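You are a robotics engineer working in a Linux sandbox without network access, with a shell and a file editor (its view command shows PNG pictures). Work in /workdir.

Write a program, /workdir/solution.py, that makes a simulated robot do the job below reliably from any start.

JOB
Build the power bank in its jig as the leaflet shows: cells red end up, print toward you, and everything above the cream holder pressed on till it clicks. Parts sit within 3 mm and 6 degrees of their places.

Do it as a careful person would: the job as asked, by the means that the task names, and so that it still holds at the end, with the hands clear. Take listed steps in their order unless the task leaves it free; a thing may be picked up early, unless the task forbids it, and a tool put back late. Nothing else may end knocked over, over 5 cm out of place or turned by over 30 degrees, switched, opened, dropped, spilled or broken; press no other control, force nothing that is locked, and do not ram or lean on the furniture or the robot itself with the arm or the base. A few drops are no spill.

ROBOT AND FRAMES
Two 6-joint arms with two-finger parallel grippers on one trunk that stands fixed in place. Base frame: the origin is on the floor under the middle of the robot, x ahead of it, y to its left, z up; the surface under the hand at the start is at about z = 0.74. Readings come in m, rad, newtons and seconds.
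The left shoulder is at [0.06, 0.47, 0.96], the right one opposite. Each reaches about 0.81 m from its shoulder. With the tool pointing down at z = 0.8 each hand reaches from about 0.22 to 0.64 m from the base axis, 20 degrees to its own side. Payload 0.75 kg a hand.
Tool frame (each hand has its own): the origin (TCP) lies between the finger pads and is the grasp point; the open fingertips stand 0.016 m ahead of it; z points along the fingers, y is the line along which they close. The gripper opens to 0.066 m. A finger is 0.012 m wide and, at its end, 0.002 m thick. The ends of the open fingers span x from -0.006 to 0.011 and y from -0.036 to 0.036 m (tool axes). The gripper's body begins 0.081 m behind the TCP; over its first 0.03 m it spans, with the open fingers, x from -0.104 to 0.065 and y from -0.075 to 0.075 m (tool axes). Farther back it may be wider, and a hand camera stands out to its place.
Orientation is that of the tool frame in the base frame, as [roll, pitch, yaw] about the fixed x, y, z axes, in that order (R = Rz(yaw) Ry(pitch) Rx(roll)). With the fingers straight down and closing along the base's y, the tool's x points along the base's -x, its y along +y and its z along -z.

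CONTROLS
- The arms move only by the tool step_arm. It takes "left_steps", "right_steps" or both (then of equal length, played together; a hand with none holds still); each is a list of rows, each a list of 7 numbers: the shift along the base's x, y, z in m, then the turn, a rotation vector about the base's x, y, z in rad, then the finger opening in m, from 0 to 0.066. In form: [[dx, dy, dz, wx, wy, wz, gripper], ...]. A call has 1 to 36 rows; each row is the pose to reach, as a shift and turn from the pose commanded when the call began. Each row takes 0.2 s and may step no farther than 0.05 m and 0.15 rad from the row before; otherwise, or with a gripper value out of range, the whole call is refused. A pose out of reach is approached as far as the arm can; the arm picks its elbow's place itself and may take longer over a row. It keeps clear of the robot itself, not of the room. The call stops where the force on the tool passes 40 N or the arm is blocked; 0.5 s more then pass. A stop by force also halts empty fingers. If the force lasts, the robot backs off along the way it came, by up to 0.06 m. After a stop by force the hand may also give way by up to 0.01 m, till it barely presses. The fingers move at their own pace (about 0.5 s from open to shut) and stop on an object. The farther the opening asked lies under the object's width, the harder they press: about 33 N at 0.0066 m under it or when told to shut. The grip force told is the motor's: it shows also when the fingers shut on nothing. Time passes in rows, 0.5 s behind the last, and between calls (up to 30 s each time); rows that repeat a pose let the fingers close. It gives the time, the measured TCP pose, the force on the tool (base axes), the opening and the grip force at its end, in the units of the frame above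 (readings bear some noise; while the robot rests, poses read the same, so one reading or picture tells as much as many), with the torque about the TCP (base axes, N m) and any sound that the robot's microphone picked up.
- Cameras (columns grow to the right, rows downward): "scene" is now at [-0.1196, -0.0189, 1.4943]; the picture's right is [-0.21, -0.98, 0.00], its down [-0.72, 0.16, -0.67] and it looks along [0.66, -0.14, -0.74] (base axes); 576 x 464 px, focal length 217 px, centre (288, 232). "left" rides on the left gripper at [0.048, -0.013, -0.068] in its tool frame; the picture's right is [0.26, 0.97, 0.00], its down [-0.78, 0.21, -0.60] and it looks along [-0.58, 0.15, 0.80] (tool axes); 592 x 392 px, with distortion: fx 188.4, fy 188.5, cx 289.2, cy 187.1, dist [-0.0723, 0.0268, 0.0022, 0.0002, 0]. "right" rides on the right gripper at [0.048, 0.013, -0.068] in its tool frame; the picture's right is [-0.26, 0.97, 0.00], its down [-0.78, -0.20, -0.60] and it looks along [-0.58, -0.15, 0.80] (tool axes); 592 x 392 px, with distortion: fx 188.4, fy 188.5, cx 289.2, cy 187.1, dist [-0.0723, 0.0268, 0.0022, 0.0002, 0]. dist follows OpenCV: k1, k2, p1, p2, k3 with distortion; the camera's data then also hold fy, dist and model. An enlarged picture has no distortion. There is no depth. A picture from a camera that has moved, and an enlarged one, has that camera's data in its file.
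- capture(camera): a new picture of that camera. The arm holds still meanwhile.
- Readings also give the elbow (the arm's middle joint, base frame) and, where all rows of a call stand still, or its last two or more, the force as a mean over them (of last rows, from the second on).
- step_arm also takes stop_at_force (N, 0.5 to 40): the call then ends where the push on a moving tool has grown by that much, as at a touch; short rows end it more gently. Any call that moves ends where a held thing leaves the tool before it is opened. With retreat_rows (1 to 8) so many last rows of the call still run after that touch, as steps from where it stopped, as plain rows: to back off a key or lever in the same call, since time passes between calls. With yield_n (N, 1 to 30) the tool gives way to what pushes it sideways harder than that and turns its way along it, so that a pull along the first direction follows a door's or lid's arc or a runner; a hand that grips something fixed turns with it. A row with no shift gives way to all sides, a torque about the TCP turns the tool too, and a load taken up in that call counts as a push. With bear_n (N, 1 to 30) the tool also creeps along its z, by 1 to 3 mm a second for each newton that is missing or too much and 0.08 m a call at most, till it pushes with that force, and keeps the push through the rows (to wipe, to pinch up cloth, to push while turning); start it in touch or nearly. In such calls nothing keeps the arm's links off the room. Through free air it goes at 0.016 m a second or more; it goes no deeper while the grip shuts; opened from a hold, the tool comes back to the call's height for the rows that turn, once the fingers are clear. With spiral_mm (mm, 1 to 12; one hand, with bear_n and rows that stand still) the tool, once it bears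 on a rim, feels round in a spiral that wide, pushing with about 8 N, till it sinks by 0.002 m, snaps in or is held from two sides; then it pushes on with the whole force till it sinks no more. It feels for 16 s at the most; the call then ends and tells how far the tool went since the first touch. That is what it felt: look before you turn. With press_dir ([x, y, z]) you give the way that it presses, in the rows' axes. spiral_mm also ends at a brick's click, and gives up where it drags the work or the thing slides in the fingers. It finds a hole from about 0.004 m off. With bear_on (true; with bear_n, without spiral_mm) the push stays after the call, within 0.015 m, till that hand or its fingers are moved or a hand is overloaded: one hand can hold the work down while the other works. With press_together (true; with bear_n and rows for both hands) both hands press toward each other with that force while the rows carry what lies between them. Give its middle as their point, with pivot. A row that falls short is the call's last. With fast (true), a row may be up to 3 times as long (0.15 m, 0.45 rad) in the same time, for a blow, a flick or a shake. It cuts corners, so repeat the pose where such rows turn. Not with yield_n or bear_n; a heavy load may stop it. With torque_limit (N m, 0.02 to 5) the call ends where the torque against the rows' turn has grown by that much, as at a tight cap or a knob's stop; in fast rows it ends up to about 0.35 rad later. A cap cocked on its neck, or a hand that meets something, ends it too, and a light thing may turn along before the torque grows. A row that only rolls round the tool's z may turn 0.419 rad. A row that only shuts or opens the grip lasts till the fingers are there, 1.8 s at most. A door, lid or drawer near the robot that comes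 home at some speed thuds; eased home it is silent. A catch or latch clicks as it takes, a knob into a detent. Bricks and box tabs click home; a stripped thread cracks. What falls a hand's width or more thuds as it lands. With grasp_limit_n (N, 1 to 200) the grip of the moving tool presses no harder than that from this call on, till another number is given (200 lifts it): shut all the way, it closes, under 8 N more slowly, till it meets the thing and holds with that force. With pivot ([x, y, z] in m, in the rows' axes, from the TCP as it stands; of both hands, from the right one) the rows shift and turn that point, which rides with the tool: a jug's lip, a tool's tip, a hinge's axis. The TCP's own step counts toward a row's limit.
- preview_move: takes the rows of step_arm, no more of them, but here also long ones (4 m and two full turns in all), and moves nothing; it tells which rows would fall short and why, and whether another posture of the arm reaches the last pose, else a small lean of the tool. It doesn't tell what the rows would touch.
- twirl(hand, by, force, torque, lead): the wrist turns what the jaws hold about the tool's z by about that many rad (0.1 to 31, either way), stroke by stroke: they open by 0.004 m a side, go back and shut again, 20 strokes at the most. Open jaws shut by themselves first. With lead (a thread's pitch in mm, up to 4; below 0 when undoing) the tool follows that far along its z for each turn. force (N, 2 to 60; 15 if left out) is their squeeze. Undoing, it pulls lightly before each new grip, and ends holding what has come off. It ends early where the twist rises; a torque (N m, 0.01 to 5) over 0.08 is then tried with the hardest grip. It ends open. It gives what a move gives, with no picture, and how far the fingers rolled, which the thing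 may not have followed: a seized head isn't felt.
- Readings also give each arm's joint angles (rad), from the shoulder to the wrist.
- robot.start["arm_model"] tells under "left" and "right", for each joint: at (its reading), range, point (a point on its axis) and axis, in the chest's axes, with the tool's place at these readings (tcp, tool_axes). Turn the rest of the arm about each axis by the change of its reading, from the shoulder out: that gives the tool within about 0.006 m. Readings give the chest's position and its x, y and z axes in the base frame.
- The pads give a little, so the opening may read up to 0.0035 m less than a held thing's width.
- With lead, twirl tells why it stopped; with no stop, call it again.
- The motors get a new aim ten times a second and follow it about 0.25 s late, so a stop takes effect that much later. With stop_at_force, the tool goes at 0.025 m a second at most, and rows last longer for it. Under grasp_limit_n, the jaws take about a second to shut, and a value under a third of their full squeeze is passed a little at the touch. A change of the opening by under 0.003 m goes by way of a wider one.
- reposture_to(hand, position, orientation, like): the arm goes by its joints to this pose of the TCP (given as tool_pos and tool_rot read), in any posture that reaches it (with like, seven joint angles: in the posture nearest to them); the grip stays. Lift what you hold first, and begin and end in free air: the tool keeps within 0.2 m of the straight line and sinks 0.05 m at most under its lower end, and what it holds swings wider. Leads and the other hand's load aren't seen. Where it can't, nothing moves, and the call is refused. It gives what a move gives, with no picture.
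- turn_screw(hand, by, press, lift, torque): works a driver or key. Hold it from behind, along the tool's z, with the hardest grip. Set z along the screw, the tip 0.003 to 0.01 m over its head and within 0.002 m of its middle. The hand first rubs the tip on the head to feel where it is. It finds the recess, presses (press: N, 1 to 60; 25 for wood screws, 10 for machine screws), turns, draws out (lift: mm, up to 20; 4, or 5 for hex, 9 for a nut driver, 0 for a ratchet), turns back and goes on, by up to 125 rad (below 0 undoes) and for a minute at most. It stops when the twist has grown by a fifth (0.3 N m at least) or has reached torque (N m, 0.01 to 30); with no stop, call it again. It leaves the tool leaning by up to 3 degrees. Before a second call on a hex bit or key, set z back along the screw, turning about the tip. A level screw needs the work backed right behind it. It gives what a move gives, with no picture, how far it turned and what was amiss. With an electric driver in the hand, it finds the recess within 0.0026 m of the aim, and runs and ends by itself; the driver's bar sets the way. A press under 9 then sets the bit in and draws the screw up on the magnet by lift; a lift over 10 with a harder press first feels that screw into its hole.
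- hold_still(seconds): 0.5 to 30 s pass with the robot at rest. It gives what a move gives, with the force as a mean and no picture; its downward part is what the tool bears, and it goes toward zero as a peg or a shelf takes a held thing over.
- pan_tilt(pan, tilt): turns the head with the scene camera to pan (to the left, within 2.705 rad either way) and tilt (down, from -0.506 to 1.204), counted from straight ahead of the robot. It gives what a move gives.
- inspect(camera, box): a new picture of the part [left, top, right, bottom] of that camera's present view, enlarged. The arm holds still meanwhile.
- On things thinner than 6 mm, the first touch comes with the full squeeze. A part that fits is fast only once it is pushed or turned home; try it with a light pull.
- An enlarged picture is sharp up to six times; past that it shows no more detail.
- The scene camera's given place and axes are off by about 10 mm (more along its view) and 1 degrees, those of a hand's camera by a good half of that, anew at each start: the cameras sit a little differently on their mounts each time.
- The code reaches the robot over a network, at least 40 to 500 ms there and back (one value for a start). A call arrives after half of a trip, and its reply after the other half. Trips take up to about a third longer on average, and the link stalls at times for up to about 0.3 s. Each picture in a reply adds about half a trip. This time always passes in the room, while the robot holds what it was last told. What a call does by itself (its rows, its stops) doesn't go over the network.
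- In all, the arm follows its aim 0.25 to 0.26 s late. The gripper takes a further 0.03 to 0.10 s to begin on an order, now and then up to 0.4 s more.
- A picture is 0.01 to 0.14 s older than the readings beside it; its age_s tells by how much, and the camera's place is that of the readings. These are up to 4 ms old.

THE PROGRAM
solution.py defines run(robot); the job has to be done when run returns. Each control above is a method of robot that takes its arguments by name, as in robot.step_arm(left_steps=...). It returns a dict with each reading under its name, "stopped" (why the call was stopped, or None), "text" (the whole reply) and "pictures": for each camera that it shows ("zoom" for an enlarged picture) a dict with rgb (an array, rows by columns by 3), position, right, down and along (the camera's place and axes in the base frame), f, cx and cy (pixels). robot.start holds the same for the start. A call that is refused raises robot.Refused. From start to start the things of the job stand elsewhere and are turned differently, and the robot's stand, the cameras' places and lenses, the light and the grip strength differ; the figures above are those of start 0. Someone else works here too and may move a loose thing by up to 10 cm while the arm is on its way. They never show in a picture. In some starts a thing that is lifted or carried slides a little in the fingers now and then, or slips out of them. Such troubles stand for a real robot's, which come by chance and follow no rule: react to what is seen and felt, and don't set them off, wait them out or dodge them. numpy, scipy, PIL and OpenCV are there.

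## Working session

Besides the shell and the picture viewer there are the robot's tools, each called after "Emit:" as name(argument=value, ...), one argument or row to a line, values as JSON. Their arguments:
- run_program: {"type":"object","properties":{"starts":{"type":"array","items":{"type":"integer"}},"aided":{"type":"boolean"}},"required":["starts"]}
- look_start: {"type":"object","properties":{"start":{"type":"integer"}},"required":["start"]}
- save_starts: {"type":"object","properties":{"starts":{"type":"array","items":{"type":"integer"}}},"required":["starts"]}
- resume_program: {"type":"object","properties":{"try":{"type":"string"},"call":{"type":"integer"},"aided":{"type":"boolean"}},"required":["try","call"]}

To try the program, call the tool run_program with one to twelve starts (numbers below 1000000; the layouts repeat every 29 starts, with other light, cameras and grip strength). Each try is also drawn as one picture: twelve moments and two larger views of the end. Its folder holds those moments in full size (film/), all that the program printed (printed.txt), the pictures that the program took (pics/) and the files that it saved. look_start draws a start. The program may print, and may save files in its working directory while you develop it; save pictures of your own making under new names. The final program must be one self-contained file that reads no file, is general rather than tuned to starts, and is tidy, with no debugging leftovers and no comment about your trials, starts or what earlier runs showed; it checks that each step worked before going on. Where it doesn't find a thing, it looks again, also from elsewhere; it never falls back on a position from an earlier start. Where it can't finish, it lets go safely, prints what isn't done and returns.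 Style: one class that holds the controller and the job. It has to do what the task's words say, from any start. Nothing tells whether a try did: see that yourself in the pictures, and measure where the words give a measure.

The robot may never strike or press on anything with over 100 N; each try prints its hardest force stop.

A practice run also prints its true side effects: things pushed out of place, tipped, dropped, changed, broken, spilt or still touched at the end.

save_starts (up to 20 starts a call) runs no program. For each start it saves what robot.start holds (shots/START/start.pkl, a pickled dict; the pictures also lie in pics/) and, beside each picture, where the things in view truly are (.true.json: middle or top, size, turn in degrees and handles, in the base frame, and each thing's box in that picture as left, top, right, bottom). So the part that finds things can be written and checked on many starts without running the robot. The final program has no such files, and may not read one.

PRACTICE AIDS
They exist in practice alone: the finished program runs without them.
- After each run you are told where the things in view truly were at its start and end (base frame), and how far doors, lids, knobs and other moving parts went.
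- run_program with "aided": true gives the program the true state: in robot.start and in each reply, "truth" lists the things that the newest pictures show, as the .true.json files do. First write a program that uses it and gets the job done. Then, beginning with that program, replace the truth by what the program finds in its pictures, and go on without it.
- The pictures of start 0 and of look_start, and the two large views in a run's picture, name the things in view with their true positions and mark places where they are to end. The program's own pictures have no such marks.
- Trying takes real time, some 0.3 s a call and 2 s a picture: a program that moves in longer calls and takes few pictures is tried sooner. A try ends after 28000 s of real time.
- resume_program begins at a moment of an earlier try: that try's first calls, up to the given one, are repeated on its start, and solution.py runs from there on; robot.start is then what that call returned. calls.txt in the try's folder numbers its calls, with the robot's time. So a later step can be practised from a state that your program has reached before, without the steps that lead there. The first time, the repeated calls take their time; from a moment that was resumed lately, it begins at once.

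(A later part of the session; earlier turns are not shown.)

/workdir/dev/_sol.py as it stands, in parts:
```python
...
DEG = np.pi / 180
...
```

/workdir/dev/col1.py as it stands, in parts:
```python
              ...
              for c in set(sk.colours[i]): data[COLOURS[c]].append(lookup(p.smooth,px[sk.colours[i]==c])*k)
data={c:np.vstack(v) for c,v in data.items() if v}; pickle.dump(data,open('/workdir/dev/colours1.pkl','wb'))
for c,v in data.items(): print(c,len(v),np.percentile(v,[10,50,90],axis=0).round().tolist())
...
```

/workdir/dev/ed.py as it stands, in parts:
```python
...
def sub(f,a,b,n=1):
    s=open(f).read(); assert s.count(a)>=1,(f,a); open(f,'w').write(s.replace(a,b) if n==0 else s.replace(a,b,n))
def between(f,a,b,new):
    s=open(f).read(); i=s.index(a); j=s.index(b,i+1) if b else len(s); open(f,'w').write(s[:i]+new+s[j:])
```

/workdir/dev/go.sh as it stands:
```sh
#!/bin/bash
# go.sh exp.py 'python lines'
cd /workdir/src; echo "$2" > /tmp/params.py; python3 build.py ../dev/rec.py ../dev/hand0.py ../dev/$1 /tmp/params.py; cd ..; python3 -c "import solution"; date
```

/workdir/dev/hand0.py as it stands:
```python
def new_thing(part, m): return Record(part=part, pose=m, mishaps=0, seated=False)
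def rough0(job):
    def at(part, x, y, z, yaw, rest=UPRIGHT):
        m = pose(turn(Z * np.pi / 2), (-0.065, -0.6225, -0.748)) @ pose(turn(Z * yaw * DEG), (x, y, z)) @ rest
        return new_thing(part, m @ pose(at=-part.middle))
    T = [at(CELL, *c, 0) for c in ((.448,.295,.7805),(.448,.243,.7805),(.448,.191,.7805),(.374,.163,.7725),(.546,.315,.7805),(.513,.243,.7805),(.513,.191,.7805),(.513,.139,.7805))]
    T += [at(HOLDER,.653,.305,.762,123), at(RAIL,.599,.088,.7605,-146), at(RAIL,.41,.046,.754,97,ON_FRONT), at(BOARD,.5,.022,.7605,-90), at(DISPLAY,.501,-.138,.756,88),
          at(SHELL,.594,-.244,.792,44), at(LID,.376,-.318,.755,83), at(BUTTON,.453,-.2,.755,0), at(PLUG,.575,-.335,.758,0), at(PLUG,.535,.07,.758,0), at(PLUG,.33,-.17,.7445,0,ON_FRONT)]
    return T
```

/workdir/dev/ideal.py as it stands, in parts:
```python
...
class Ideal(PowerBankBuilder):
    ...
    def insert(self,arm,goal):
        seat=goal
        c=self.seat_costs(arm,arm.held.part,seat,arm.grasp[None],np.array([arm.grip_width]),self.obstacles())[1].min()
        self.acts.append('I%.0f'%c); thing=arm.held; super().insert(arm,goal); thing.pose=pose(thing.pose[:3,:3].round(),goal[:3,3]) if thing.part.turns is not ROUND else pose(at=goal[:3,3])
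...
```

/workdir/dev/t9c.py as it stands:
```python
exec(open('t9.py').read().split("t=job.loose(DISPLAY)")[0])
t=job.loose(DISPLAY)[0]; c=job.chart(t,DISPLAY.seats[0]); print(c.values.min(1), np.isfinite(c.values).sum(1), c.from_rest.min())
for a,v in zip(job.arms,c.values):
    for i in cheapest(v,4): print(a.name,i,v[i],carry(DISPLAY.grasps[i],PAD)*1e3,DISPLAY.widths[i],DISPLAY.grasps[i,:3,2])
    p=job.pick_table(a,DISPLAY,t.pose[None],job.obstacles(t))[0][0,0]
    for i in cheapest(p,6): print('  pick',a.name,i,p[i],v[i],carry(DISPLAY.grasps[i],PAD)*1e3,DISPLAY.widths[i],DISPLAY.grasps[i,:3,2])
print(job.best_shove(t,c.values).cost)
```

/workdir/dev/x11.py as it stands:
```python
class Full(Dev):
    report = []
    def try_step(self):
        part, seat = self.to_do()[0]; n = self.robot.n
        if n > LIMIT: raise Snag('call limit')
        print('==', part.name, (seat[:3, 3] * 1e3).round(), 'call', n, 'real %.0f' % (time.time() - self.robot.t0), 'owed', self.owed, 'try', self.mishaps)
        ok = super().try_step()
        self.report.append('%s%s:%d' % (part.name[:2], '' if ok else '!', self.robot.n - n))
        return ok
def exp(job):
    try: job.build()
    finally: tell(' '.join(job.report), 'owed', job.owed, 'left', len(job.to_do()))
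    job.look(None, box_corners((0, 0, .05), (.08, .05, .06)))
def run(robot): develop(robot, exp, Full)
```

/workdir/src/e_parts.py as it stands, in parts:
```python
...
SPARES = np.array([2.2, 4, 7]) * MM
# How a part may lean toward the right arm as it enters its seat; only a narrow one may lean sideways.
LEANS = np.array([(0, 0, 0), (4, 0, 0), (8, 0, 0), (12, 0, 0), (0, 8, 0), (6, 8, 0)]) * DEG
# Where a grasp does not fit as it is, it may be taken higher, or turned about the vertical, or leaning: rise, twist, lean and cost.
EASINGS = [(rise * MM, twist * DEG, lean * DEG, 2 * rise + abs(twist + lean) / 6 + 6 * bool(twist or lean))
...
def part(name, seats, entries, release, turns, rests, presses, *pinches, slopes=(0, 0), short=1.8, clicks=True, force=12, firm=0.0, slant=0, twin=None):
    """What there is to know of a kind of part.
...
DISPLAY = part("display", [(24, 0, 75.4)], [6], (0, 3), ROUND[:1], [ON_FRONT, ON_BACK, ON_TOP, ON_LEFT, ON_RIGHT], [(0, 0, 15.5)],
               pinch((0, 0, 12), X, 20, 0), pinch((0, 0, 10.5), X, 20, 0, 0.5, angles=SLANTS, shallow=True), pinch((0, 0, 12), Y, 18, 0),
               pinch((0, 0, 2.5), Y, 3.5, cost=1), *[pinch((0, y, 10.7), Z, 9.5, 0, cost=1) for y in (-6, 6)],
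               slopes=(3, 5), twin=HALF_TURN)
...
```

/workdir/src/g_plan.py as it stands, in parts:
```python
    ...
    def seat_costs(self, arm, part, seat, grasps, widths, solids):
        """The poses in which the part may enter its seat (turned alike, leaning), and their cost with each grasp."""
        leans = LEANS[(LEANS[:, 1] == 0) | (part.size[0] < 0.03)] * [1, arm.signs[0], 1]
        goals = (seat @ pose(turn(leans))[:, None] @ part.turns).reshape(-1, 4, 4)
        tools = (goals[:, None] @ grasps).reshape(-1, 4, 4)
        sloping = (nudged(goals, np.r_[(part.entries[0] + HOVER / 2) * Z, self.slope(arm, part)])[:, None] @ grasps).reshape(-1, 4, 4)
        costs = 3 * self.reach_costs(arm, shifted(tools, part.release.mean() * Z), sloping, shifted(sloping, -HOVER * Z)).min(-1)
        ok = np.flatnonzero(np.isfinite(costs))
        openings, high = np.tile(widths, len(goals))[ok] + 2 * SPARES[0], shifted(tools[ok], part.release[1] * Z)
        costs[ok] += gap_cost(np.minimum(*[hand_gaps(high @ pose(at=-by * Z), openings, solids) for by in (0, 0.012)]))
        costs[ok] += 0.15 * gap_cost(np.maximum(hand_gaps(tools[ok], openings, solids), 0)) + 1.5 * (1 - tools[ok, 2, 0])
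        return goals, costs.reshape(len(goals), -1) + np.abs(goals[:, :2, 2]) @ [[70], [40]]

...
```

```bash
cat > /tmp/e.py <<'EOF'
import sys; sys.path.insert(0,'/workdir/dev')
from ed import *
between('e_parts.py','# How a part may lean toward','# Where a grasp does not fit','''# How a part may be turned toward the right arm as it enters its seat; only the display has play enough to be askew.
LEANS = np.array([(0, 0, 0), (4, 0, 0), (8, 0, 0), (12, 0, 0), (0, 0, 5), (4, 0, 5), (8, 0, 5)]) * DEG
''')
sub('g_plan.py','LEANS[(LEANS[:, 1] == 0) | (part.size[0] < 0.03)] * [1, arm.signs[0], 1]','LEANS[(LEANS[:, 2] == 0) | (part is DISPLAY)] * [1, 1, arm.signs[0]]')
sub('g_plan.py','np.abs(goals[:, :2, 2]) @ [[70], [40]]','np.repeat(np.abs(leans) @ [40, 0, 100], len(part.turns))[:, None]')
EOF
cd /workdir/dev; ./py /tmp/e.py; ./py t9c.py | cut -c1-170; ./py ideal.py display 9
```

```text
[array([ 0.51, -0.55,  0.21]), array([-0.44, -0.57,  0.21])]
[33.63 30.36] [155 160] 33.49150338631685
right 13 33.62975996119767 [ 0.  0. 12.] 0.02 [ 0.  1. -0.]
right 15 33.72139144752994 [ 0.  0. 12.] 0.02 [0.   0.97 0.26]
right 14 33.72388739695606 [ 0.  0. 12.] 0.02 [0.   0.97 0.26]
right 12 33.74269418744764 [ 0.  0. 12.] 0.02 [ 0.  1. -0.]
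left 59 30.361189370643153 [ 0.    1.27 15.23] 0.02 [ 0.    0.97 -0.26]
left 58 30.80772064206763 [ 0.    1.29 15.33] 0.02 [ 0.    0.97 -0.26]
left 56 32.9305570302213 [ 0.    2.5  14.83] 0.02 [ 0.    0.87 -0.5 ]
left 11 33.59236982096795 [ 0.  0. 12.] 0.02 [ 0.    0.97 -0.26]
  pick left 42 0.3993407510813106 38.63752151022215 [ 0.  0. 12.] 0.02 [ 0.   -0.71 -0.71]
  pick left 52 0.41692030757443527 39.57177527059043 [ 0.   -3.46 13.96] 0.02 [ 0.   -0.71 -0.71]
  pick left 43 3.4507414450265412 38.63222555089117 [ 0.  0. 12.] 0.02 [ 0.   -0.71 -0.71]
  pick left 53 5.333656642264426 39.57177527059043 [ 0.   -3.54 14.04] 0.02 [ 0.   -0.71 -0.71]
44.816213286054065
9 calls 103 cpu 10 di:Pl39,Tr39,R,Pl30,I21
```

```bash
cd /workdir/dev; rm -rf src_038; cp -r ../src src_038; ./go.sh x11.py "LIMIT=1900"; cat sm.py
```

```text
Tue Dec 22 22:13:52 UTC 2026
"""sm.py run [parts] : one line per step of each start"""
import re,glob,sys
run=sys.argv[1]; parts=sys.argv[2].split(',') if len(sys.argv)>2 else None; only=sys.argv[3].split(',') if len(sys.argv)>3 else None
for f in sorted(glob.glob('/workdir/runs/%s_start*/log.txt'%run),key=lambda f:int(f.split('start')[1].split('/')[0])):
    k=f.split('start')[1].split('/')[0]; rows=[]
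    if only and k not in only: continue
    for l in open(f):
        l=l.rstrip()
        if l.startswith('== '): rows.append([l.split()[1],'@'+(re.search(r'call (\d+)',l) or [0,''])[1]]); continue
        if not rows: continue
        o=rows[-1]; nums=lambda s:[float(x) for x in s.split()]
        if m:=re.match(r'  pick (\S+)( \w)?',l): o.append('P'+m[1]+(m[2] or '').strip())
        elif m:=re.match(r'  move \w+ (\w+) (\S+)',l): o.append(m[1]+(m[2] if m[1]=='seat' else ''))
        elif m:=re.match(r'   peck \d+ \[.*?\] (\S+) \[.*?\] \[(.*?)\]',l): o.append('k%.0f'%nums(m[2])[2]+('!' if float(m[1])>2.5 else ''))
        elif m:=re.match(r'   (sunk|jab \d+) \[(.*?)\]',l): o.append(m[1][0]+'%.1f'%nums(m[2])[2])
        elif m:=re.match(r'   seated (\S+) \[(.*?)\]',l): o.append('S%.1f'%nums(m[2])[2]+('?' if float(m[1])<.5 else ''))
        elif m:=re.match(r'   press (\w+)',l): o.append('p:'+m[1][:2])
        elif m:=re.match(r'  SOUND \d+ heard (.*)',l): o.append('<%s>'%m[1].replace(' ',''))
        elif l.startswith('Snag'): o.append('[%s]'%l[6:-1].replace('the ',''))
        elif l.startswith('  STOPPED'): o.append('STOP')
        elif m:=re.match(r'  (blocker|shove) (.*)',l): o.append('{%s %s}'%(m[1],m[2][:30]))
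    for o in rows:
        if not parts or o[0] in parts: print(k,' '.join(o)[:int(sys.argv[4]) if len(sys.argv)>4 else 420])
```

Emit:
run_program(
  starts=[29,32,38,40,41,42,43,44,45,46,34,36],
  aided=true,
)

```text
start 29: the program ran to its end; ended at 2172 s after 1436 calls; force stops 0; side effects: none; picture: runs/038_start29/film.png
truly, at the start (base frame, m): teal battery cell middle [0.448, 0.295, 0.78], turned 90.0 degrees; teal battery cell middle [0.448, 0.243, 0.78], turned 130.0 degrees; teal battery cell middle [0.448, 0.191, 0.78], turned 170.0 degrees; teal battery cell middle [0.374, 0.163, 0.772], turned 9.0 degrees; teal battery cell middle [0.546, 0.315, 0.78], turned -15.0 degrees; teal battery cell middle [0.513, 0.243, 0.78], turned -70.0 degrees; teal battery cell middle [0.513, 0.191, 0.78], turned -30.0 degrees; teal battery cell middle [0.513, 0.139, 0.78], turned 10.0 degrees; cream cell holder middle [0.653, 0.305, 0.762], turned 123.0 degrees; red contact rail middle [0.599, 0.088, 0.76], turned -146.0 degrees; red contact rail middle [0.41, 0.046, 0.754], turned 97.0 degrees; green charge board middle [0.5, 0.022, 0.76], turned -90.0 degrees; white charge display middle [0.501, -0.138, 0.756], turned 88.0 degrees; grey case shell middle [0.594, -0.244, 0.792], turned 44.0 degrees; black case lid middle [0.376, -0.318, 0.755], turned 83.0 degrees; orange button cap middle [0.453, -0.2, 0.755], turned -141.0 degrees
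truly, at the end (base frame, m): teal battery cell middle [0.644, -0.053, 0.784], turned -35.0 degrees; teal battery cell middle [0.6, -0.026, 0.784], turned -76.0 degrees; teal battery cell middle [0.643, -0.105, 0.784], turned 12.0 degrees; teal battery cell middle [0.644, -0.027, 0.784], turned -11.0 degrees; teal battery cell middle [0.644, -0.079, 0.784], turned -146.0 degrees; teal battery cell middle [0.6, -0.053, 0.784], turned -164.0 degrees; teal battery cell middle [0.6, -0.079, 0.784], turned -138.0 degrees; teal battery cell middle [0.599, -0.105, 0.784], turned -171.0 degrees; cream cell holder middle [0.622, -0.066, 0.812], turned -90.0 degrees; red contact rail middle [0.644, -0.066, 0.816], turned 90.0 degrees; red contact rail middle [0.6, -0.066, 0.816], turned -90.0 degrees; green charge board middle [0.622, -0.066, 0.827], turned -91.0 degrees; white charge display middle [0.621, -0.09, 0.832], turned -90.0 degrees; grey case shell middle [0.622, -0.066, 0.796], turned -90.0 degrees; black case lid middle [0.622, -0.066, 0.847], turned -90.0 degrees; orange button cap middle [0.621, -0.108, 0.841], turned -179.0 degrees
ce:48 ce:75 ce:50 ce:72 ce:65 ce:63 ce:67 ce:67 ho:51 ra:49 ra:70 bo:76 di:60 sh:68 li:58 bu!:20 bu!:19 bu!:18 bu!:20 bu:48 pl:63 pl:79 pl!:23 pl:134 owed 0 left 0
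calls 1414 pics 340 real 2115 s cpu 220

start 32: the program ran to its end; ended at 2557 s after 1998 calls; force stops 5, the hardest at 48 N; side effects: none; picture: runs/038_start32/film.png
truly, at the start (base frame, m): teal battery cell middle [0.491, 0.349, 0.772], turned 113.0 degrees; teal battery cell middle [0.448, 0.243, 0.78], turned 130.0 degrees; teal battery cell middle [0.385, 0.272, 0.772], turned 67.0 degrees; teal battery cell middle [0.362, 0.106, 0.772], turned -93.0 degrees; teal battery cell middle [0.549, 0.263, 0.78], turned 97.0 degrees; teal battery cell middle [0.513, 0.243, 0.78], turned -70.0 degrees; teal battery cell middle [0.513, 0.191, 0.78], turned -30.0 degrees; teal battery cell middle [0.534, 0.093, 0.78], turned -49.0 degrees; cream cell holder middle [0.608, 0.27, 0.763], turned -90.0 degrees; red contact rail middle [0.706, -0.143, 0.754], turned -73.0 degrees; red contact rail middle [0.513, -0.003, 0.754], turned 99.0 degrees; green charge board middle [0.384, -0.081, 0.753], turned -179.0 degrees; grey case shell middle [0.546, -0.214, 0.792], turned 28.0 degrees; black case lid middle [0.533, -0.493, 0.756], turned -89.0 degrees; orange button cap middle [0.377, -0.17, 0.747], turned -121.0 degrees; white dust plug middle [0.444, 0.018, 0.758], turned 37.0 degrees
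truly, at the end (base frame, m): teal battery cell middle [0.553, -0.005, 0.788], turned 59.0 degrees; teal battery cell middle [0.6, -0.056, 0.788], turned -32.0 degrees; teal battery cell middle [0.597, -0.003, 0.788], turned -99.0 degrees; teal battery cell middle [0.554, -0.031, 0.788], turned 40.0 degrees; teal battery cell middle [0.556, -0.057, 0.788], turned -136.0 degrees; teal battery cell middle [0.557, -0.084, 0.788], turned -132.0 degrees; teal battery cell middle [0.598, -0.03, 0.788], turned -67.0 degrees; cream cell holder middle [0.577, -0.044, 0.816], turned -88.0 degrees; red contact rail middle [0.599, -0.043, 0.819], turned -89.0 degrees; green charge board middle [0.577, -0.044, 0.831], turned -87.0 degrees; white charge display middle [0.578, -0.068, 0.836], turned -87.0 degrees; grey case shell middle [0.577, -0.044, 0.8], turned -87.0 degrees; black case lid middle [0.577, -0.044, 0.849], turned -87.0 degrees; orange button cap middle [0.579, -0.085, 0.846], turned 172.0 degrees; white dust plug middle [0.354, 0.003, 0.744], turned -162.0 degrees; white dust plug middle [0.577, -0.047, 0.847], turned -87.0 degrees
ce:47 ce:35 ce:51 ce:32 ce:47 ce:49 ce:48 ce:45 ho:48 ra:43 ra!:33 ra!:28 ra!:35 ra:60 bo:86 di:45 sh:50 li:50 bu:66 pl:36 pl:67 pl!:120 pl!:84 pl!:65 pl!:26 pl!:27 pl:6 pl!:30 pl!:68 pl!:8 pl!:135 pl!:201 pl!:160 owed 1 left 3
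calls 1980 pics 457 real 2689 s cpu 292

start 38: the program ran to its end; ended at 3045 s after 1734 calls; force stops 0; side effects: none; picture: runs/038_start38/film.png
truly, at the start (base frame, m): teal battery cell middle [0.425, 0.482, 0.772], turned -153.0 degrees; teal battery cell middle [0.448, 0.343, 0.78], turned 130.0 degrees; teal battery cell middle [0.312, 0.25, 0.772], turned -66.0 degrees; teal battery cell middle [0.284, 0.134, 0.772], turned -3.0 degrees; teal battery cell middle [0.593, 0.485, 0.749], turned -176.0 degrees; teal battery cell middle [0.554, 0.37, 0.78], turned -101.0 degrees; teal battery cell middle [0.563, 0.248, 0.78], turned -6.0 degrees; teal battery cell middle [0.548, 0.213, 0.78], turned -95.0 degrees; cream cell holder middle [0.693, 0.417, 0.756], turned -115.0 degrees; red contact rail middle [0.487, 0.465, 0.756], turned 81.0 degrees; red contact rail middle [0.656, 0.287, 0.754], turned -178.0 degrees; green charge board middle [0.355, 0.115, 0.752], turned 77.0 degrees; white charge display middle [0.706, 0.207, 0.756], turned 87.0 degrees; grey case shell middle [0.552, -0.144, 0.792], turned -37.0 degrees; black case lid middle [0.55, -0.4, 0.756], turned 13.0 degrees; orange button cap middle [0.452, -0.053, 0.755], turned -84.0 degrees
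truly, at the end (base frame, m): teal battery cell middle [0.603, -0.006, 0.784], turned -167.0 degrees; teal battery cell middle [0.646, -0.005, 0.784], turned 77.0 degrees; teal battery cell middle [0.647, 0.073, 0.784], turned 12.0 degrees; teal battery cell middle [0.603, 0.021, 0.784], turned 58.0 degrees; teal battery cell middle [0.646, 0.021, 0.784], turned 122.0 degrees; teal battery cell middle [0.602, 0.047, 0.784], turned 154.0 degrees; teal battery cell middle [0.603, 0.073, 0.784], turned -89.0 degrees; teal battery cell middle [0.646, 0.047, 0.784], turned -167.0 degrees; cream cell holder middle [0.624, 0.034, 0.812], turned -89.0 degrees; red contact rail middle [0.602, 0.034, 0.816], turned 91.0 degrees; red contact rail middle [0.646, 0.034, 0.816], turned 92.0 degrees; green charge board middle [0.624, 0.034, 0.827], turned -88.0 degrees; white charge display middle [0.374, 0.0, 0.749], turned 15.0 degrees; grey case shell middle [0.552, -0.144, 0.792], turned -37.0 degrees; black case lid middle [0.55, -0.4, 0.755], turned 13.0 degrees; orange button cap middle [0.452, -0.053, 0.755], turned -84.0 degrees
ce:95 ce:36 ce:28 ce:30 ce:42 ce:30 ce:40 ce:31 ho:34 ra!:28 ra:44 ra!:146 ra:57 bo:84 di!:123 di!:97 di!:87 di!:87 di!:93 di!:85 di!:95 di!:70 di!:137 di!:73 owed 0 left 7
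calls 1722 pics 385 real 2721 s cpu 246

start 40: the program ran to its end; ended at 1727 s after 1299 calls; force stops 3, the hardest at 40 N; side effects: none; picture: runs/038_start40/film.png
truly, at the start (base frame, m): teal battery cell middle [0.448, 0.295, 0.78], turned 90.0 degrees; teal battery cell middle [0.448, 0.243, 0.78], turned 130.0 degrees; teal battery cell middle [0.448, 0.191, 0.78], turned 170.0 degrees; teal battery cell middle [0.335, -0.028, 0.772], turned 149.0 degrees; teal battery cell middle [0.63, 0.393, 0.772], turned -65.0 degrees; teal battery cell middle [0.538, 0.229, 0.78], turned 67.0 degrees; teal battery cell middle [0.513, 0.191, 0.78], turned -30.0 degrees; teal battery cell middle [0.513, 0.139, 0.78], turned 10.0 degrees; cream cell holder middle [0.608, 0.27, 0.763], turned -90.0 degrees; red contact rail middle [0.583, 0.125, 0.76], turned -90.0 degrees; red contact rail middle [0.701, 0.142, 0.754], turned -106.0 degrees; green charge board middle [0.395, -0.001, 0.752], turned 106.0 degrees; white charge display middle [0.389, -0.437, 0.749], turned 169.0 degrees; grey case shell middle [0.53, -0.437, 0.792], turned 89.0 degrees; black case lid middle [0.707, -0.383, 0.759], turned 126.0 degrees; orange button cap middle [0.418, -0.361, 0.755], turned -10.0 degrees
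truly, at the end (base frame, m): teal battery cell middle [0.644, -0.052, 0.784], turned -23.0 degrees; teal battery cell middle [0.644, -0.078, 0.784], turned 52.0 degrees; teal battery cell middle [0.6, -0.026, 0.784], turned -160.0 degrees; teal battery cell middle [0.644, -0.026, 0.784], turned 97.0 degrees; teal battery cell middle [0.644, -0.104, 0.784], turned 126.0 degrees; teal battery cell middle [0.6, -0.104, 0.784], turned 160.0 degrees; teal battery cell middle [0.601, -0.078, 0.784], turned -126.0 degrees; teal battery cell middle [0.6, -0.052, 0.784], turned 172.0 degrees; cream cell holder middle [0.622, -0.065, 0.812], turned 89.0 degrees; red contact rail middle [0.6, -0.065, 0.816], turned -90.0 degrees; red contact rail middle [0.644, -0.065, 0.816], turned -91.0 degrees; green charge board middle [0.622, -0.065, 0.827], turned -91.0 degrees; white charge display middle [0.622, -0.089, 0.832], turned -91.0 degrees; grey case shell middle [0.622, -0.065, 0.796], turned -90.0 degrees; black case lid middle [0.622, -0.065, 0.845], turned -90.0 degrees; orange button cap middle [0.621, -0.107, 0.841], turned -112.0 degrees
ce:40 ce:49 ce:50 ce:26 ce:61 ce!:22 ce:50 ce:44 ce:44 ho:46 ra!:21 ra:38 ra!:19 ra!:27 ra!:15 ra!:16 ra!:15 ra:56 bo:79 di!:38 di:63 sh:60 li:88 bu:54 pl:43 pl:74 pl:97 owed 0 left 0
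calls 1286 pics 356 real 1884 s cpu 217

start 41: the program ran to its end; ended at 1629 s after 1129 calls; force stops 0; side effects: none; picture: runs/038_start41/film.png
truly, at the start (base frame, m): teal battery cell middle [0.391, 0.378, 0.772], turned -102.0 degrees; teal battery cell middle [0.448, 0.243, 0.78], turned 130.0 degrees; teal battery cell middle [0.372, 0.156, 0.749], turned -91.0 degrees; teal battery cell middle [0.347, -0.013, 0.772], turned -26.0 degrees; teal battery cell middle [0.573, 0.4, 0.772], turned 155.0 degrees; teal battery cell middle [0.714, 0.253, 0.78], turned -32.0 degrees; teal battery cell middle [0.513, 0.191, 0.78], turned -30.0 degrees; teal battery cell middle [0.541, 0.132, 0.78], turned -85.0 degrees; cream cell holder middle [0.641, 0.278, 0.763], turned 94.0 degrees; red contact rail middle [0.531, 0.052, 0.754], turned -71.0 degrees; red contact rail middle [0.409, 0.089, 0.754], turned 13.0 degrees; green charge board middle [0.506, -0.147, 0.759], turned 6.0 degrees; white charge display middle [0.702, -0.263, 0.756], turned -13.0 degrees; grey case shell middle [0.356, -0.347, 0.789], turned 141.0 degrees; black case lid middle [0.351, -0.185, 0.755], turned 143.0 degrees; white dust plug middle [0.515, -0.255, 0.758], turned -120.0 degrees
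truly, at the end (base frame, m): teal battery cell middle [0.644, -0.105, 0.784], turned 26.0 degrees; teal battery cell middle [0.6, -0.027, 0.784], turned 81.0 degrees; teal battery cell middle [0.644, -0.053, 0.784], turned -125.0 degrees; teal battery cell middle [0.644, -0.027, 0.784], turned -81.0 degrees; teal battery cell middle [0.644, -0.079, 0.784], turned 17.0 degrees; teal battery cell middle [0.6, -0.105, 0.784], turned 153.0 degrees; teal battery cell middle [0.6, -0.053, 0.784], turned -135.0 degrees; teal battery cell middle [0.6, -0.079, 0.784], turned 98.0 degrees; cream cell holder middle [0.622, -0.066, 0.812], turned -90.0 degrees; red contact rail middle [0.643, -0.066, 0.816], turned -90.0 degrees; red contact rail middle [0.599, -0.066, 0.816], turned -90.0 degrees; green charge board middle [0.621, -0.066, 0.827], turned -90.0 degrees; white charge display middle [0.621, -0.09, 0.832], turned -88.0 degrees; grey case shell middle [0.621, -0.066, 0.796], turned -90.0 degrees; black case lid middle [0.621, -0.066, 0.845], turned -90.0 degrees; orange button cap middle [0.621, -0.108, 0.841], turned 48.0 degrees
ce:45 ce:51 ce:48 ce:28 ce:52 ce:46 ce:69 ce:70 ho:71 ra:54 ra:62 bo:39 di:73 sh:46 li:97 bu:83 pl:39 pl:42 pl:33 owed 0 left 0
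calls 1110 pics 277 real 1706 s cpu 160

start 42: the program ran to its end; ended at 1789 s after 1183 calls; force stops 0; side effects: none; picture: runs/038_start42/film.png
truly, at the start (base frame, m): teal battery cell middle [0.589, 0.421, 0.772], turned 48.0 degrees; teal battery cell middle [0.473, 0.31, 0.78], turned 82.0 degrees; teal battery cell middle [0.448, 0.191, 0.78], turned 170.0 degrees; teal battery cell middle [0.394, 0.002, 0.772], turned 103.0 degrees; teal battery cell middle [0.667, 0.385, 0.772], turned 131.0 degrees; teal battery cell middle [0.513, 0.243, 0.78], turned -70.0 degrees; teal battery cell middle [0.513, 0.191, 0.78], turned -30.0 degrees; teal battery cell middle [0.694, 0.159, 0.78], turned 78.0 degrees; cream cell holder middle [0.608, 0.27, 0.763], turned -90.0 degrees; red contact rail middle [0.507, -0.08, 0.754], turned 102.0 degrees; red contact rail middle [0.718, 0.234, 0.754], turned 17.0 degrees; green charge board middle [0.376, 0.318, 0.753], turned -158.0 degrees; white charge display middle [0.641, -0.163, 0.756], turned -169.0 degrees; grey case shell middle [0.375, -0.138, 0.789], turned -79.0 degrees; black case lid middle [0.59, -0.35, 0.759], turned -89.0 degrees; white dust plug middle [0.344, 0.009, 0.75], turned 103.0 degrees
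truly, at the end (base frame, m): teal battery cell middle [0.646, -0.052, 0.784], turned -64.0 degrees; teal battery cell middle [0.602, -0.026, 0.784], turned -7.0 degrees; teal battery cell middle [0.602, -0.051, 0.784], turned 41.0 degrees; teal battery cell middle [0.646, -0.026, 0.784], turned 164.0 degrees; teal battery cell middle [0.646, -0.077, 0.784], turned 50.0 degrees; teal battery cell middle [0.602, -0.077, 0.784], turned -110.0 degrees; teal battery cell middle [0.602, -0.103, 0.784], turned 39.0 degrees; teal battery cell middle [0.646, -0.103, 0.784], turned -18.0 degrees; cream cell holder middle [0.196, 0.096, 0.748], turned 46.0 degrees; red contact rail middle [0.507, -0.08, 0.754], turned 102.0 degrees; red contact rail middle [0.718, 0.234, 0.754], turned 16.0 degrees; green charge board middle [0.376, 0.318, 0.753], turned -158.0 degrees; white charge display middle [0.641, -0.163, 0.756], turned -169.0 degrees; grey case shell middle [0.375, -0.138, 0.789], turned -79.0 degrees; black case lid middle [0.59, -0.35, 0.759], turned -89.0 degrees; white dust plug middle [0.718, -0.226, 0.758], turned 128.0 degrees
ce:56 ce:48 ce:45 ce:31 ce:49 ce:66 ce:46 ce:48 ho!:34 ho!:22 ho!:10 ho!:99 ho!:96 ho!:95 ho!:93 ho!:93 ho!:95 ho!:91 owed 0 left 11
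calls 1169 pics 446 real 1693 s cpu 192

start 43: the program ran to its end; ended at 2589 s after 1522 calls; force stops 0; side effects: none; picture: runs/038_start43/film.png
truly, at the start (base frame, m): teal battery cell middle [0.564, 0.393, 0.772], turned -54.0 degrees; teal battery cell middle [0.448, 0.243, 0.78], turned 130.0 degrees; teal battery cell middle [0.448, 0.191, 0.78], turned 170.0 degrees; teal battery cell middle [0.433, 0.071, 0.78], turned 75.0 degrees; teal battery cell middle [0.546, 0.328, 0.78], turned 117.0 degrees; teal battery cell middle [0.698, 0.231, 0.78], turned -92.0 degrees; teal battery cell middle [0.513, 0.191, 0.78], turned -30.0 degrees; teal battery cell middle [0.513, 0.139, 0.78], turned 10.0 degrees; cream cell holder middle [0.608, 0.27, 0.763], turned -90.0 degrees; red contact rail middle [0.529, 0.067, 0.754], turned -14.0 degrees; red contact rail middle [0.361, 0.196, 0.75], turned 120.0 degrees; green charge board middle [0.356, -0.034, 0.752], turned 148.0 degrees; white charge display middle [0.678, -0.335, 0.756], turned 72.0 degrees; grey case shell middle [0.592, -0.235, 0.792], turned -140.0 degrees; black case lid middle [0.371, -0.286, 0.756], turned -74.0 degrees; white dust plug middle [0.415, -0.423, 0.758], turned -154.0 degrees
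truly, at the end (base frame, m): teal battery cell middle [0.645, -0.053, 0.784], turned 11.0 degrees; teal battery cell middle [0.6, -0.027, 0.784], turned 124.0 degrees; teal battery cell middle [0.644, -0.027, 0.784], turned 110.0 degrees; teal battery cell middle [0.644, -0.078, 0.784], turned -24.0 degrees; teal battery cell middle [0.6, -0.105, 0.784], turned 125.0 degrees; teal battery cell middle [0.6, -0.052, 0.784], turned -111.0 degrees; teal battery cell middle [0.6, -0.078, 0.784], turned -155.0 degrees; cream cell holder middle [0.622, -0.066, 0.812], turned -90.0 degrees; red contact rail middle [0.644, -0.066, 0.816], turned -92.0 degrees; red contact rail middle [0.6, -0.066, 0.816], turned 90.0 degrees; green charge board middle [0.622, -0.066, 0.827], turned -91.0 degrees; white charge display middle [0.622, -0.09, 0.832], turned -88.0 degrees; grey case shell middle [0.622, -0.066, 0.796], turned -91.0 degrees; black case lid middle [0.622, -0.066, 0.845], turned -91.0 degrees; orange button cap middle [0.621, -0.107, 0.841], turned 100.0 degrees; white dust plug middle [0.623, -0.027, 0.844], turned -92.0 degrees
ce:51 ce:57 ce:72 ce:31 ce:55 ce:54 ce:54 ce!:20 ce:55 ho:53 ra:45 ra:70 bo!:64 bo!:37 bo!:35 bo!:34 bo!:34 bo!:14 bo!:28 bo:112 di:71 sh:49 li!:24 li:62 bu!:25 bu:75 pl:37 pl:78 pl:39 owed 0 left 0
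calls 1496 pics 377 real 2345 s cpu 202

start 44: the program ran to its end; ended at 1701 s after 1347 calls; force stops 0; side effects: none; picture: runs/038_start44/film.png
truly, at the start (base frame, m): teal battery cell middle [0.561, 0.397, 0.772], turned 141.0 degrees; teal battery cell middle [0.448, 0.243, 0.78], turned 130.0 degrees; teal battery cell middle [0.448, 0.191, 0.78], turned 170.0 degrees; teal battery cell middle [0.326, -0.083, 0.772], turned 169.0 degrees; teal battery cell middle [0.612, 0.393, 0.772], turned -143.0 degrees; teal battery cell middle [0.539, 0.25, 0.78], turned 143.0 degrees; teal battery cell middle [0.701, 0.186, 0.78], turned 160.0 degrees; teal battery cell middle [0.513, 0.139, 0.78], turned 10.0 degrees; cream cell holder middle [0.608, 0.27, 0.763], turned -90.0 degrees; red contact rail middle [0.37, 0.037, 0.75], turned 46.0 degrees; red contact rail middle [0.531, 0.031, 0.754], turned 130.0 degrees; green charge board middle [0.382, -0.118, 0.752], turned 93.0 degrees; white charge display middle [0.447, -0.324, 0.756], turned 82.0 degrees; grey case shell middle [0.557, -0.235, 0.792], turned 39.0 degrees; black case lid middle [0.459, -0.47, 0.758], turned 45.0 degrees; orange button cap middle [0.371, -0.233, 0.747], turned 134.0 degrees
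truly, at the end (base frame, m): teal battery cell middle [0.644, -0.104, 0.784], turned -29.0 degrees; teal battery cell middle [0.6, -0.025, 0.784], turned -177.0 degrees; teal battery cell middle [0.644, -0.078, 0.784], turned -32.0 degrees; teal battery cell middle [0.644, -0.026, 0.784], turned 126.0 degrees; teal battery cell middle [0.6, -0.052, 0.784], turned 74.0 degrees; teal battery cell middle [0.6, -0.078, 0.784], turned -54.0 degrees; teal battery cell middle [0.644, -0.052, 0.784], turned -36.0 degrees; teal battery cell middle [0.6, -0.104, 0.784], turned -119.0 degrees; cream cell holder middle [0.622, -0.065, 0.812], turned 89.0 degrees; red contact rail middle [0.6, -0.065, 0.816], turned 89.0 degrees; red contact rail middle [0.644, -0.065, 0.816], turned 89.0 degrees; green charge board middle [0.622, -0.065, 0.827], turned -91.0 degrees; white charge display middle [0.622, -0.089, 0.832], turned -91.0 degrees; grey case shell middle [0.622, -0.065, 0.796], turned -90.0 degrees; black case lid middle [0.622, -0.065, 0.847], turned -90.0 degrees; orange button cap middle [0.622, -0.106, 0.841], turned 41.0 degrees
ce:48 ce:53 ce:59 ce:35 ce:64 ce:96 ce:67 ce:59 ho:57 ra:29 ra:60 bo:88 di:80 sh!:38 sh:67 li:82 bu:49 pl:62 pl:77 pl:81 owed 0 left 0
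calls 1318 pics 317 real 1819 s cpu 168

start 45: the program ran to its end; ended at 1632 s after 1327 calls; force stops 0; side effects: none; picture: runs/038_start45/film.png
truly, at the start (base frame, m): teal battery cell middle [0.448, 0.295, 0.78], turned 90.0 degrees; teal battery cell middle [0.474, 0.244, 0.78], turned -176.0 degrees; teal battery cell middle [0.359, 0.108, 0.772], turned -141.0 degrees; teal battery cell middle [0.421, -0.172, 0.78], turned 84.0 degrees; teal battery cell middle [0.513, 0.295, 0.78], turned -110.0 degrees; teal battery cell middle [0.544, 0.239, 0.78], turned 120.0 degrees; teal battery cell middle [0.513, 0.191, 0.78], turned -30.0 degrees; teal battery cell middle [0.546, 0.122, 0.78], turned 147.0 degrees; cream cell holder middle [0.608, 0.27, 0.763], turned -90.0 degrees; red contact rail middle [0.356, 0.194, 0.75], turned 171.0 degrees; red contact rail middle [0.399, -0.007, 0.753], turned -33.0 degrees; green charge board middle [0.442, -0.077, 0.76], turned -179.0 degrees; white charge display middle [0.47, -0.376, 0.756], turned 9.0 degrees; grey case shell middle [0.632, -0.211, 0.792], turned -174.0 degrees; black case lid middle [0.724, -0.382, 0.759], turned 108.0 degrees; orange button cap middle [0.51, -0.2, 0.755], turned -120.0 degrees
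truly, at the end (base frame, m): teal battery cell middle [0.644, -0.079, 0.784], turned -56.0 degrees; teal battery cell middle [0.644, -0.104, 0.784], turned 17.0 degrees; teal battery cell middle [0.644, -0.053, 0.784], turned 164.0 degrees; teal battery cell middle [0.644, -0.027, 0.784], turned 135.0 degrees; teal battery cell middle [0.6, -0.026, 0.784], turned -67.0 degrees; teal battery cell middle [0.601, -0.052, 0.784], turned 20.0 degrees; teal battery cell middle [0.6, -0.079, 0.784], turned -141.0 degrees; teal battery cell middle [0.6, -0.104, 0.784], turned -71.0 degrees; cream cell holder middle [0.622, -0.066, 0.812], turned 90.0 degrees; red contact rail middle [0.644, -0.065, 0.816], turned 88.0 degrees; red contact rail middle [0.6, -0.065, 0.816], turned -90.0 degrees; green charge board middle [0.622, -0.065, 0.827], turned -89.0 degrees; white charge display middle [0.623, -0.089, 0.832], turned -90.0 degrees; grey case shell middle [0.622, -0.065, 0.796], turned -90.0 degrees; black case lid middle [0.622, -0.066, 0.847], turned -90.0 degrees; orange button cap middle [0.623, -0.107, 0.841], turned -53.0 degrees
ce:54 ce:42 ce:62 ce:30 ce:65 ce:54 ce:59 ce:68 ho!:34 ho:72 ra:46 ra:60 bo:82 di:39 sh:65 li:89 bu:51 pl:57 pl:64 pl:145 owed 0 left 0
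calls 1301 pics 316 real 1864 s cpu 170

start 46: the program ran to its end; ended at 1670 s after 1257 calls; force stops 0; side effects: none; picture: runs/038_start46/film.png
truly, at the start (base frame, m): teal battery cell middle [0.448, 0.295, 0.78], turned 90.0 degrees; teal battery cell middle [0.448, 0.243, 0.78], turned 130.0 degrees; teal battery cell middle [0.448, 0.191, 0.78], turned 170.0 degrees; teal battery cell middle [0.41, 0.068, 0.78], turned -114.0 degrees; teal battery cell middle [0.548, 0.32, 0.78], turned -112.0 degrees; teal battery cell middle [0.635, 0.208, 0.78], turned -69.0 degrees; teal battery cell middle [0.684, 0.168, 0.78], turned -71.0 degrees; teal battery cell middle [0.549, 0.128, 0.78], turned -121.0 degrees; cream cell holder middle [0.628, 0.309, 0.762], turned -103.0 degrees; red contact rail middle [0.367, 0.181, 0.75], turned 122.0 degrees; red contact rail middle [0.656, 0.068, 0.754], turned 31.0 degrees; green charge board middle [0.414, -0.004, 0.761], turned 5.0 degrees; white charge display middle [0.568, 0.035, 0.756], turned 95.0 degrees; grey case shell middle [0.389, -0.341, 0.79], turned 64.0 degrees; black case lid middle [0.608, -0.43, 0.759], turned 63.0 degrees; white dust plug middle [0.351, -0.154, 0.75], turned 117.0 degrees
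truly, at the end (base frame, m): teal battery cell middle [0.645, -0.053, 0.784], turned -21.0 degrees; teal battery cell middle [0.644, -0.078, 0.784], turned 15.0 degrees; teal battery cell middle [0.6, -0.026, 0.784], turned 163.0 degrees; teal battery cell middle [0.644, -0.026, 0.784], turned -136.0 degrees; teal battery cell middle [0.645, -0.104, 0.784], turned 127.0 degrees; teal battery cell middle [0.601, -0.052, 0.784], turned 72.0 degrees; cream cell holder middle [0.622, -0.066, 0.812], turned 90.0 degrees; red contact rail middle [0.6, -0.065, 0.816], turned 90.0 degrees; red contact rail middle [0.644, -0.065, 0.816], turned -90.0 degrees; green charge board middle [0.622, -0.065, 0.827], turned -90.0 degrees; white charge display middle [0.622, -0.089, 0.832], turned -90.0 degrees; grey case shell middle [0.622, -0.065, 0.796], turned -90.0 degrees; black case lid middle [0.622, -0.065, 0.845], turned -90.0 degrees; orange button cap middle [0.622, -0.107, 0.841], turned -39.0 degrees; white dust plug middle [0.622, -0.049, 0.843], turned 90.0 degrees; white dust plug middle [0.622, -0.07, 0.844], turned -89.0 degrees
ce:60 ce:67 ce:63 ce:35 ce:71 ce:63 ce:63 ce:58 ho:44 ra:46 ra!:18 ra:70 bo:66 di:61 sh:52 li:66 bu:57 pl:69 pl:36 pl!:75 pl:38 owed 0 left 0
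calls 1243 pics 315 real 1885 s cpu 177

start 34: the program ran to its end; ended at 1416 s after 1107 calls; force stops 0; side effects: none; picture: runs/038_start34/film.png
truly, at the start (base frame, m): teal battery cell middle [0.474, 0.35, 0.772], turned 130.0 degrees; teal battery cell middle [0.448, 0.243, 0.78], turned 130.0 degrees; teal battery cell middle [0.448, 0.191, 0.78], turned 170.0 degrees; teal battery cell middle [0.362, 0.122, 0.772], turned 93.0 degrees; teal battery cell middle [0.513, 0.295, 0.78], turned -110.0 degrees; teal battery cell middle [0.678, 0.276, 0.78], turned 30.0 degrees; teal battery cell middle [0.549, 0.155, 0.78], turned 148.0 degrees; teal battery cell middle [0.513, 0.139, 0.78], turned 10.0 degrees; cream cell holder middle [0.608, 0.27, 0.763], turned -90.0 degrees; red contact rail middle [0.723, 0.193, 0.754], turned 144.0 degrees; red contact rail middle [0.352, 0.176, 0.75], turned 152.0 degrees; green charge board middle [0.523, -0.039, 0.761], turned -2.0 degrees; white charge display middle [0.362, -0.379, 0.748], turned 66.0 degrees; grey case shell middle [0.556, -0.252, 0.792], turned -1.0 degrees; black case lid middle [0.671, -0.427, 0.759], turned -10.0 degrees; orange button cap middle [0.337, -0.078, 0.747], turned 68.0 degrees
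truly, at the end (base frame, m): teal battery cell middle [0.644, -0.104, 0.784], turned 5.0 degrees; teal battery cell middle [0.645, -0.052, 0.784], turned 2.0 degrees; teal battery cell middle [0.645, -0.079, 0.784], turned 42.0 degrees; teal battery cell middle [0.645, -0.027, 0.784], turned 61.0 degrees; teal battery cell middle [0.6, -0.027, 0.784], turned -156.0 degrees; teal battery cell middle [0.6, -0.105, 0.784], turned -178.0 degrees; teal battery cell middle [0.601, -0.079, 0.784], turned 12.0 degrees; teal battery cell middle [0.601, -0.052, 0.784], turned 9.0 degrees; cream cell holder middle [0.622, -0.065, 0.812], turned 90.0 degrees; red contact rail middle [0.644, -0.066, 0.816], turned 89.0 degrees; red contact rail middle [0.6, -0.066, 0.816], turned 90.0 degrees; green charge board middle [0.622, -0.066, 0.827], turned -90.0 degrees; white charge display middle [0.622, -0.09, 0.832], turned -90.0 degrees; grey case shell middle [0.622, -0.066, 0.796], turned -90.0 degrees; black case lid middle [0.622, -0.066, 0.845], turned -90.0 degrees; orange button cap middle [0.622, -0.107, 0.841], turned -36.0 degrees
ce:51 ce:52 ce:48 ce:30 ce:50 ce:34 ce:50 ce:49 ho:51 ra:46 ra:77 bo:73 di:68 sh:55 li:72 bu:60 pl:43 pl!:14 pl:73 pl:44 owed 0 left 0
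calls 1092 pics 287 real 1583 s cpu 170

start 36: the program ran to its end; ended at 1986 s after 1324 calls; force stops 0; side effects: none; picture: runs/038_start36/film.png
truly, at the start (base frame, m): teal battery cell middle [0.411, 0.348, 0.772], turned -6.0 degrees; teal battery cell middle [0.448, 0.243, 0.78], turned 130.0 degrees; teal battery cell middle [0.448, 0.191, 0.78], turned 170.0 degrees; teal battery cell middle [0.396, 0.124, 0.772], turned 116.0 degrees; teal battery cell middle [0.513, 0.295, 0.78], turned -110.0 degrees; teal battery cell middle [0.675, 0.261, 0.78], turned 55.0 degrees; teal battery cell middle [0.513, 0.191, 0.78], turned -30.0 degrees; teal battery cell middle [0.513, 0.139, 0.78], turned 10.0 degrees; cream cell holder middle [0.608, 0.27, 0.763], turned -90.0 degrees; red contact rail middle [0.416, 0.043, 0.754], turned 72.0 degrees; red contact rail middle [0.597, 0.36, 0.75], turned -9.0 degrees; green charge board middle [0.498, 0.017, 0.76], turned -90.0 degrees; white charge display middle [0.524, -0.144, 0.756], turned 14.0 degrees; grey case shell middle [0.628, -0.235, 0.792], turned -90.0 degrees; black case lid middle [0.48, -0.345, 0.759], turned 155.0 degrees; orange button cap middle [0.505, -0.104, 0.755], turned 153.0 degrees
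truly, at the end (base frame, m): teal battery cell middle [0.644, -0.053, 0.784], turned -108.0 degrees; teal battery cell middle [0.644, -0.079, 0.784], turned 11.0 degrees; teal battery cell middle [0.601, -0.026, 0.784], turned 35.0 degrees; teal battery cell middle [0.645, -0.026, 0.784], turned 77.0 degrees; teal battery cell middle [0.644, -0.104, 0.784], turned 106.0 degrees; teal battery cell middle [0.6, -0.104, 0.784], turned -141.0 degrees; teal battery cell middle [0.6, -0.053, 0.784], turned -128.0 degrees; cream cell holder middle [0.622, -0.066, 0.812], turned 90.0 degrees; red contact rail middle [0.6, -0.066, 0.816], turned -90.0 degrees; red contact rail middle [0.644, -0.066, 0.816], turned -89.0 degrees; green charge board middle [0.622, -0.066, 0.827], turned -90.0 degrees; white charge display middle [0.622, -0.09, 0.832], turned -90.0 degrees; grey case shell middle [0.622, -0.066, 0.796], turned -90.0 degrees; black case lid middle [0.622, -0.065, 0.845], turned -90.0 degrees; orange button cap middle [0.622, -0.107, 0.841], turned 169.0 degrees; white dust plug middle [0.622, -0.049, 0.843], turned -89.0 degrees
ce:70 ce:49 ce:51 ce:49 ce:53 ce:63 ce:67 ce:46 ho!:33 ho!:66 ho!:30 ho:42 ra:65 ra:56 bo:62 di:59 sh:45 li:49 bu:86 pl!:55 pl:56 pl:42 pl:58 owed 0 left 0
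calls 1303 pics 354 real 2301 s cpu 505
```

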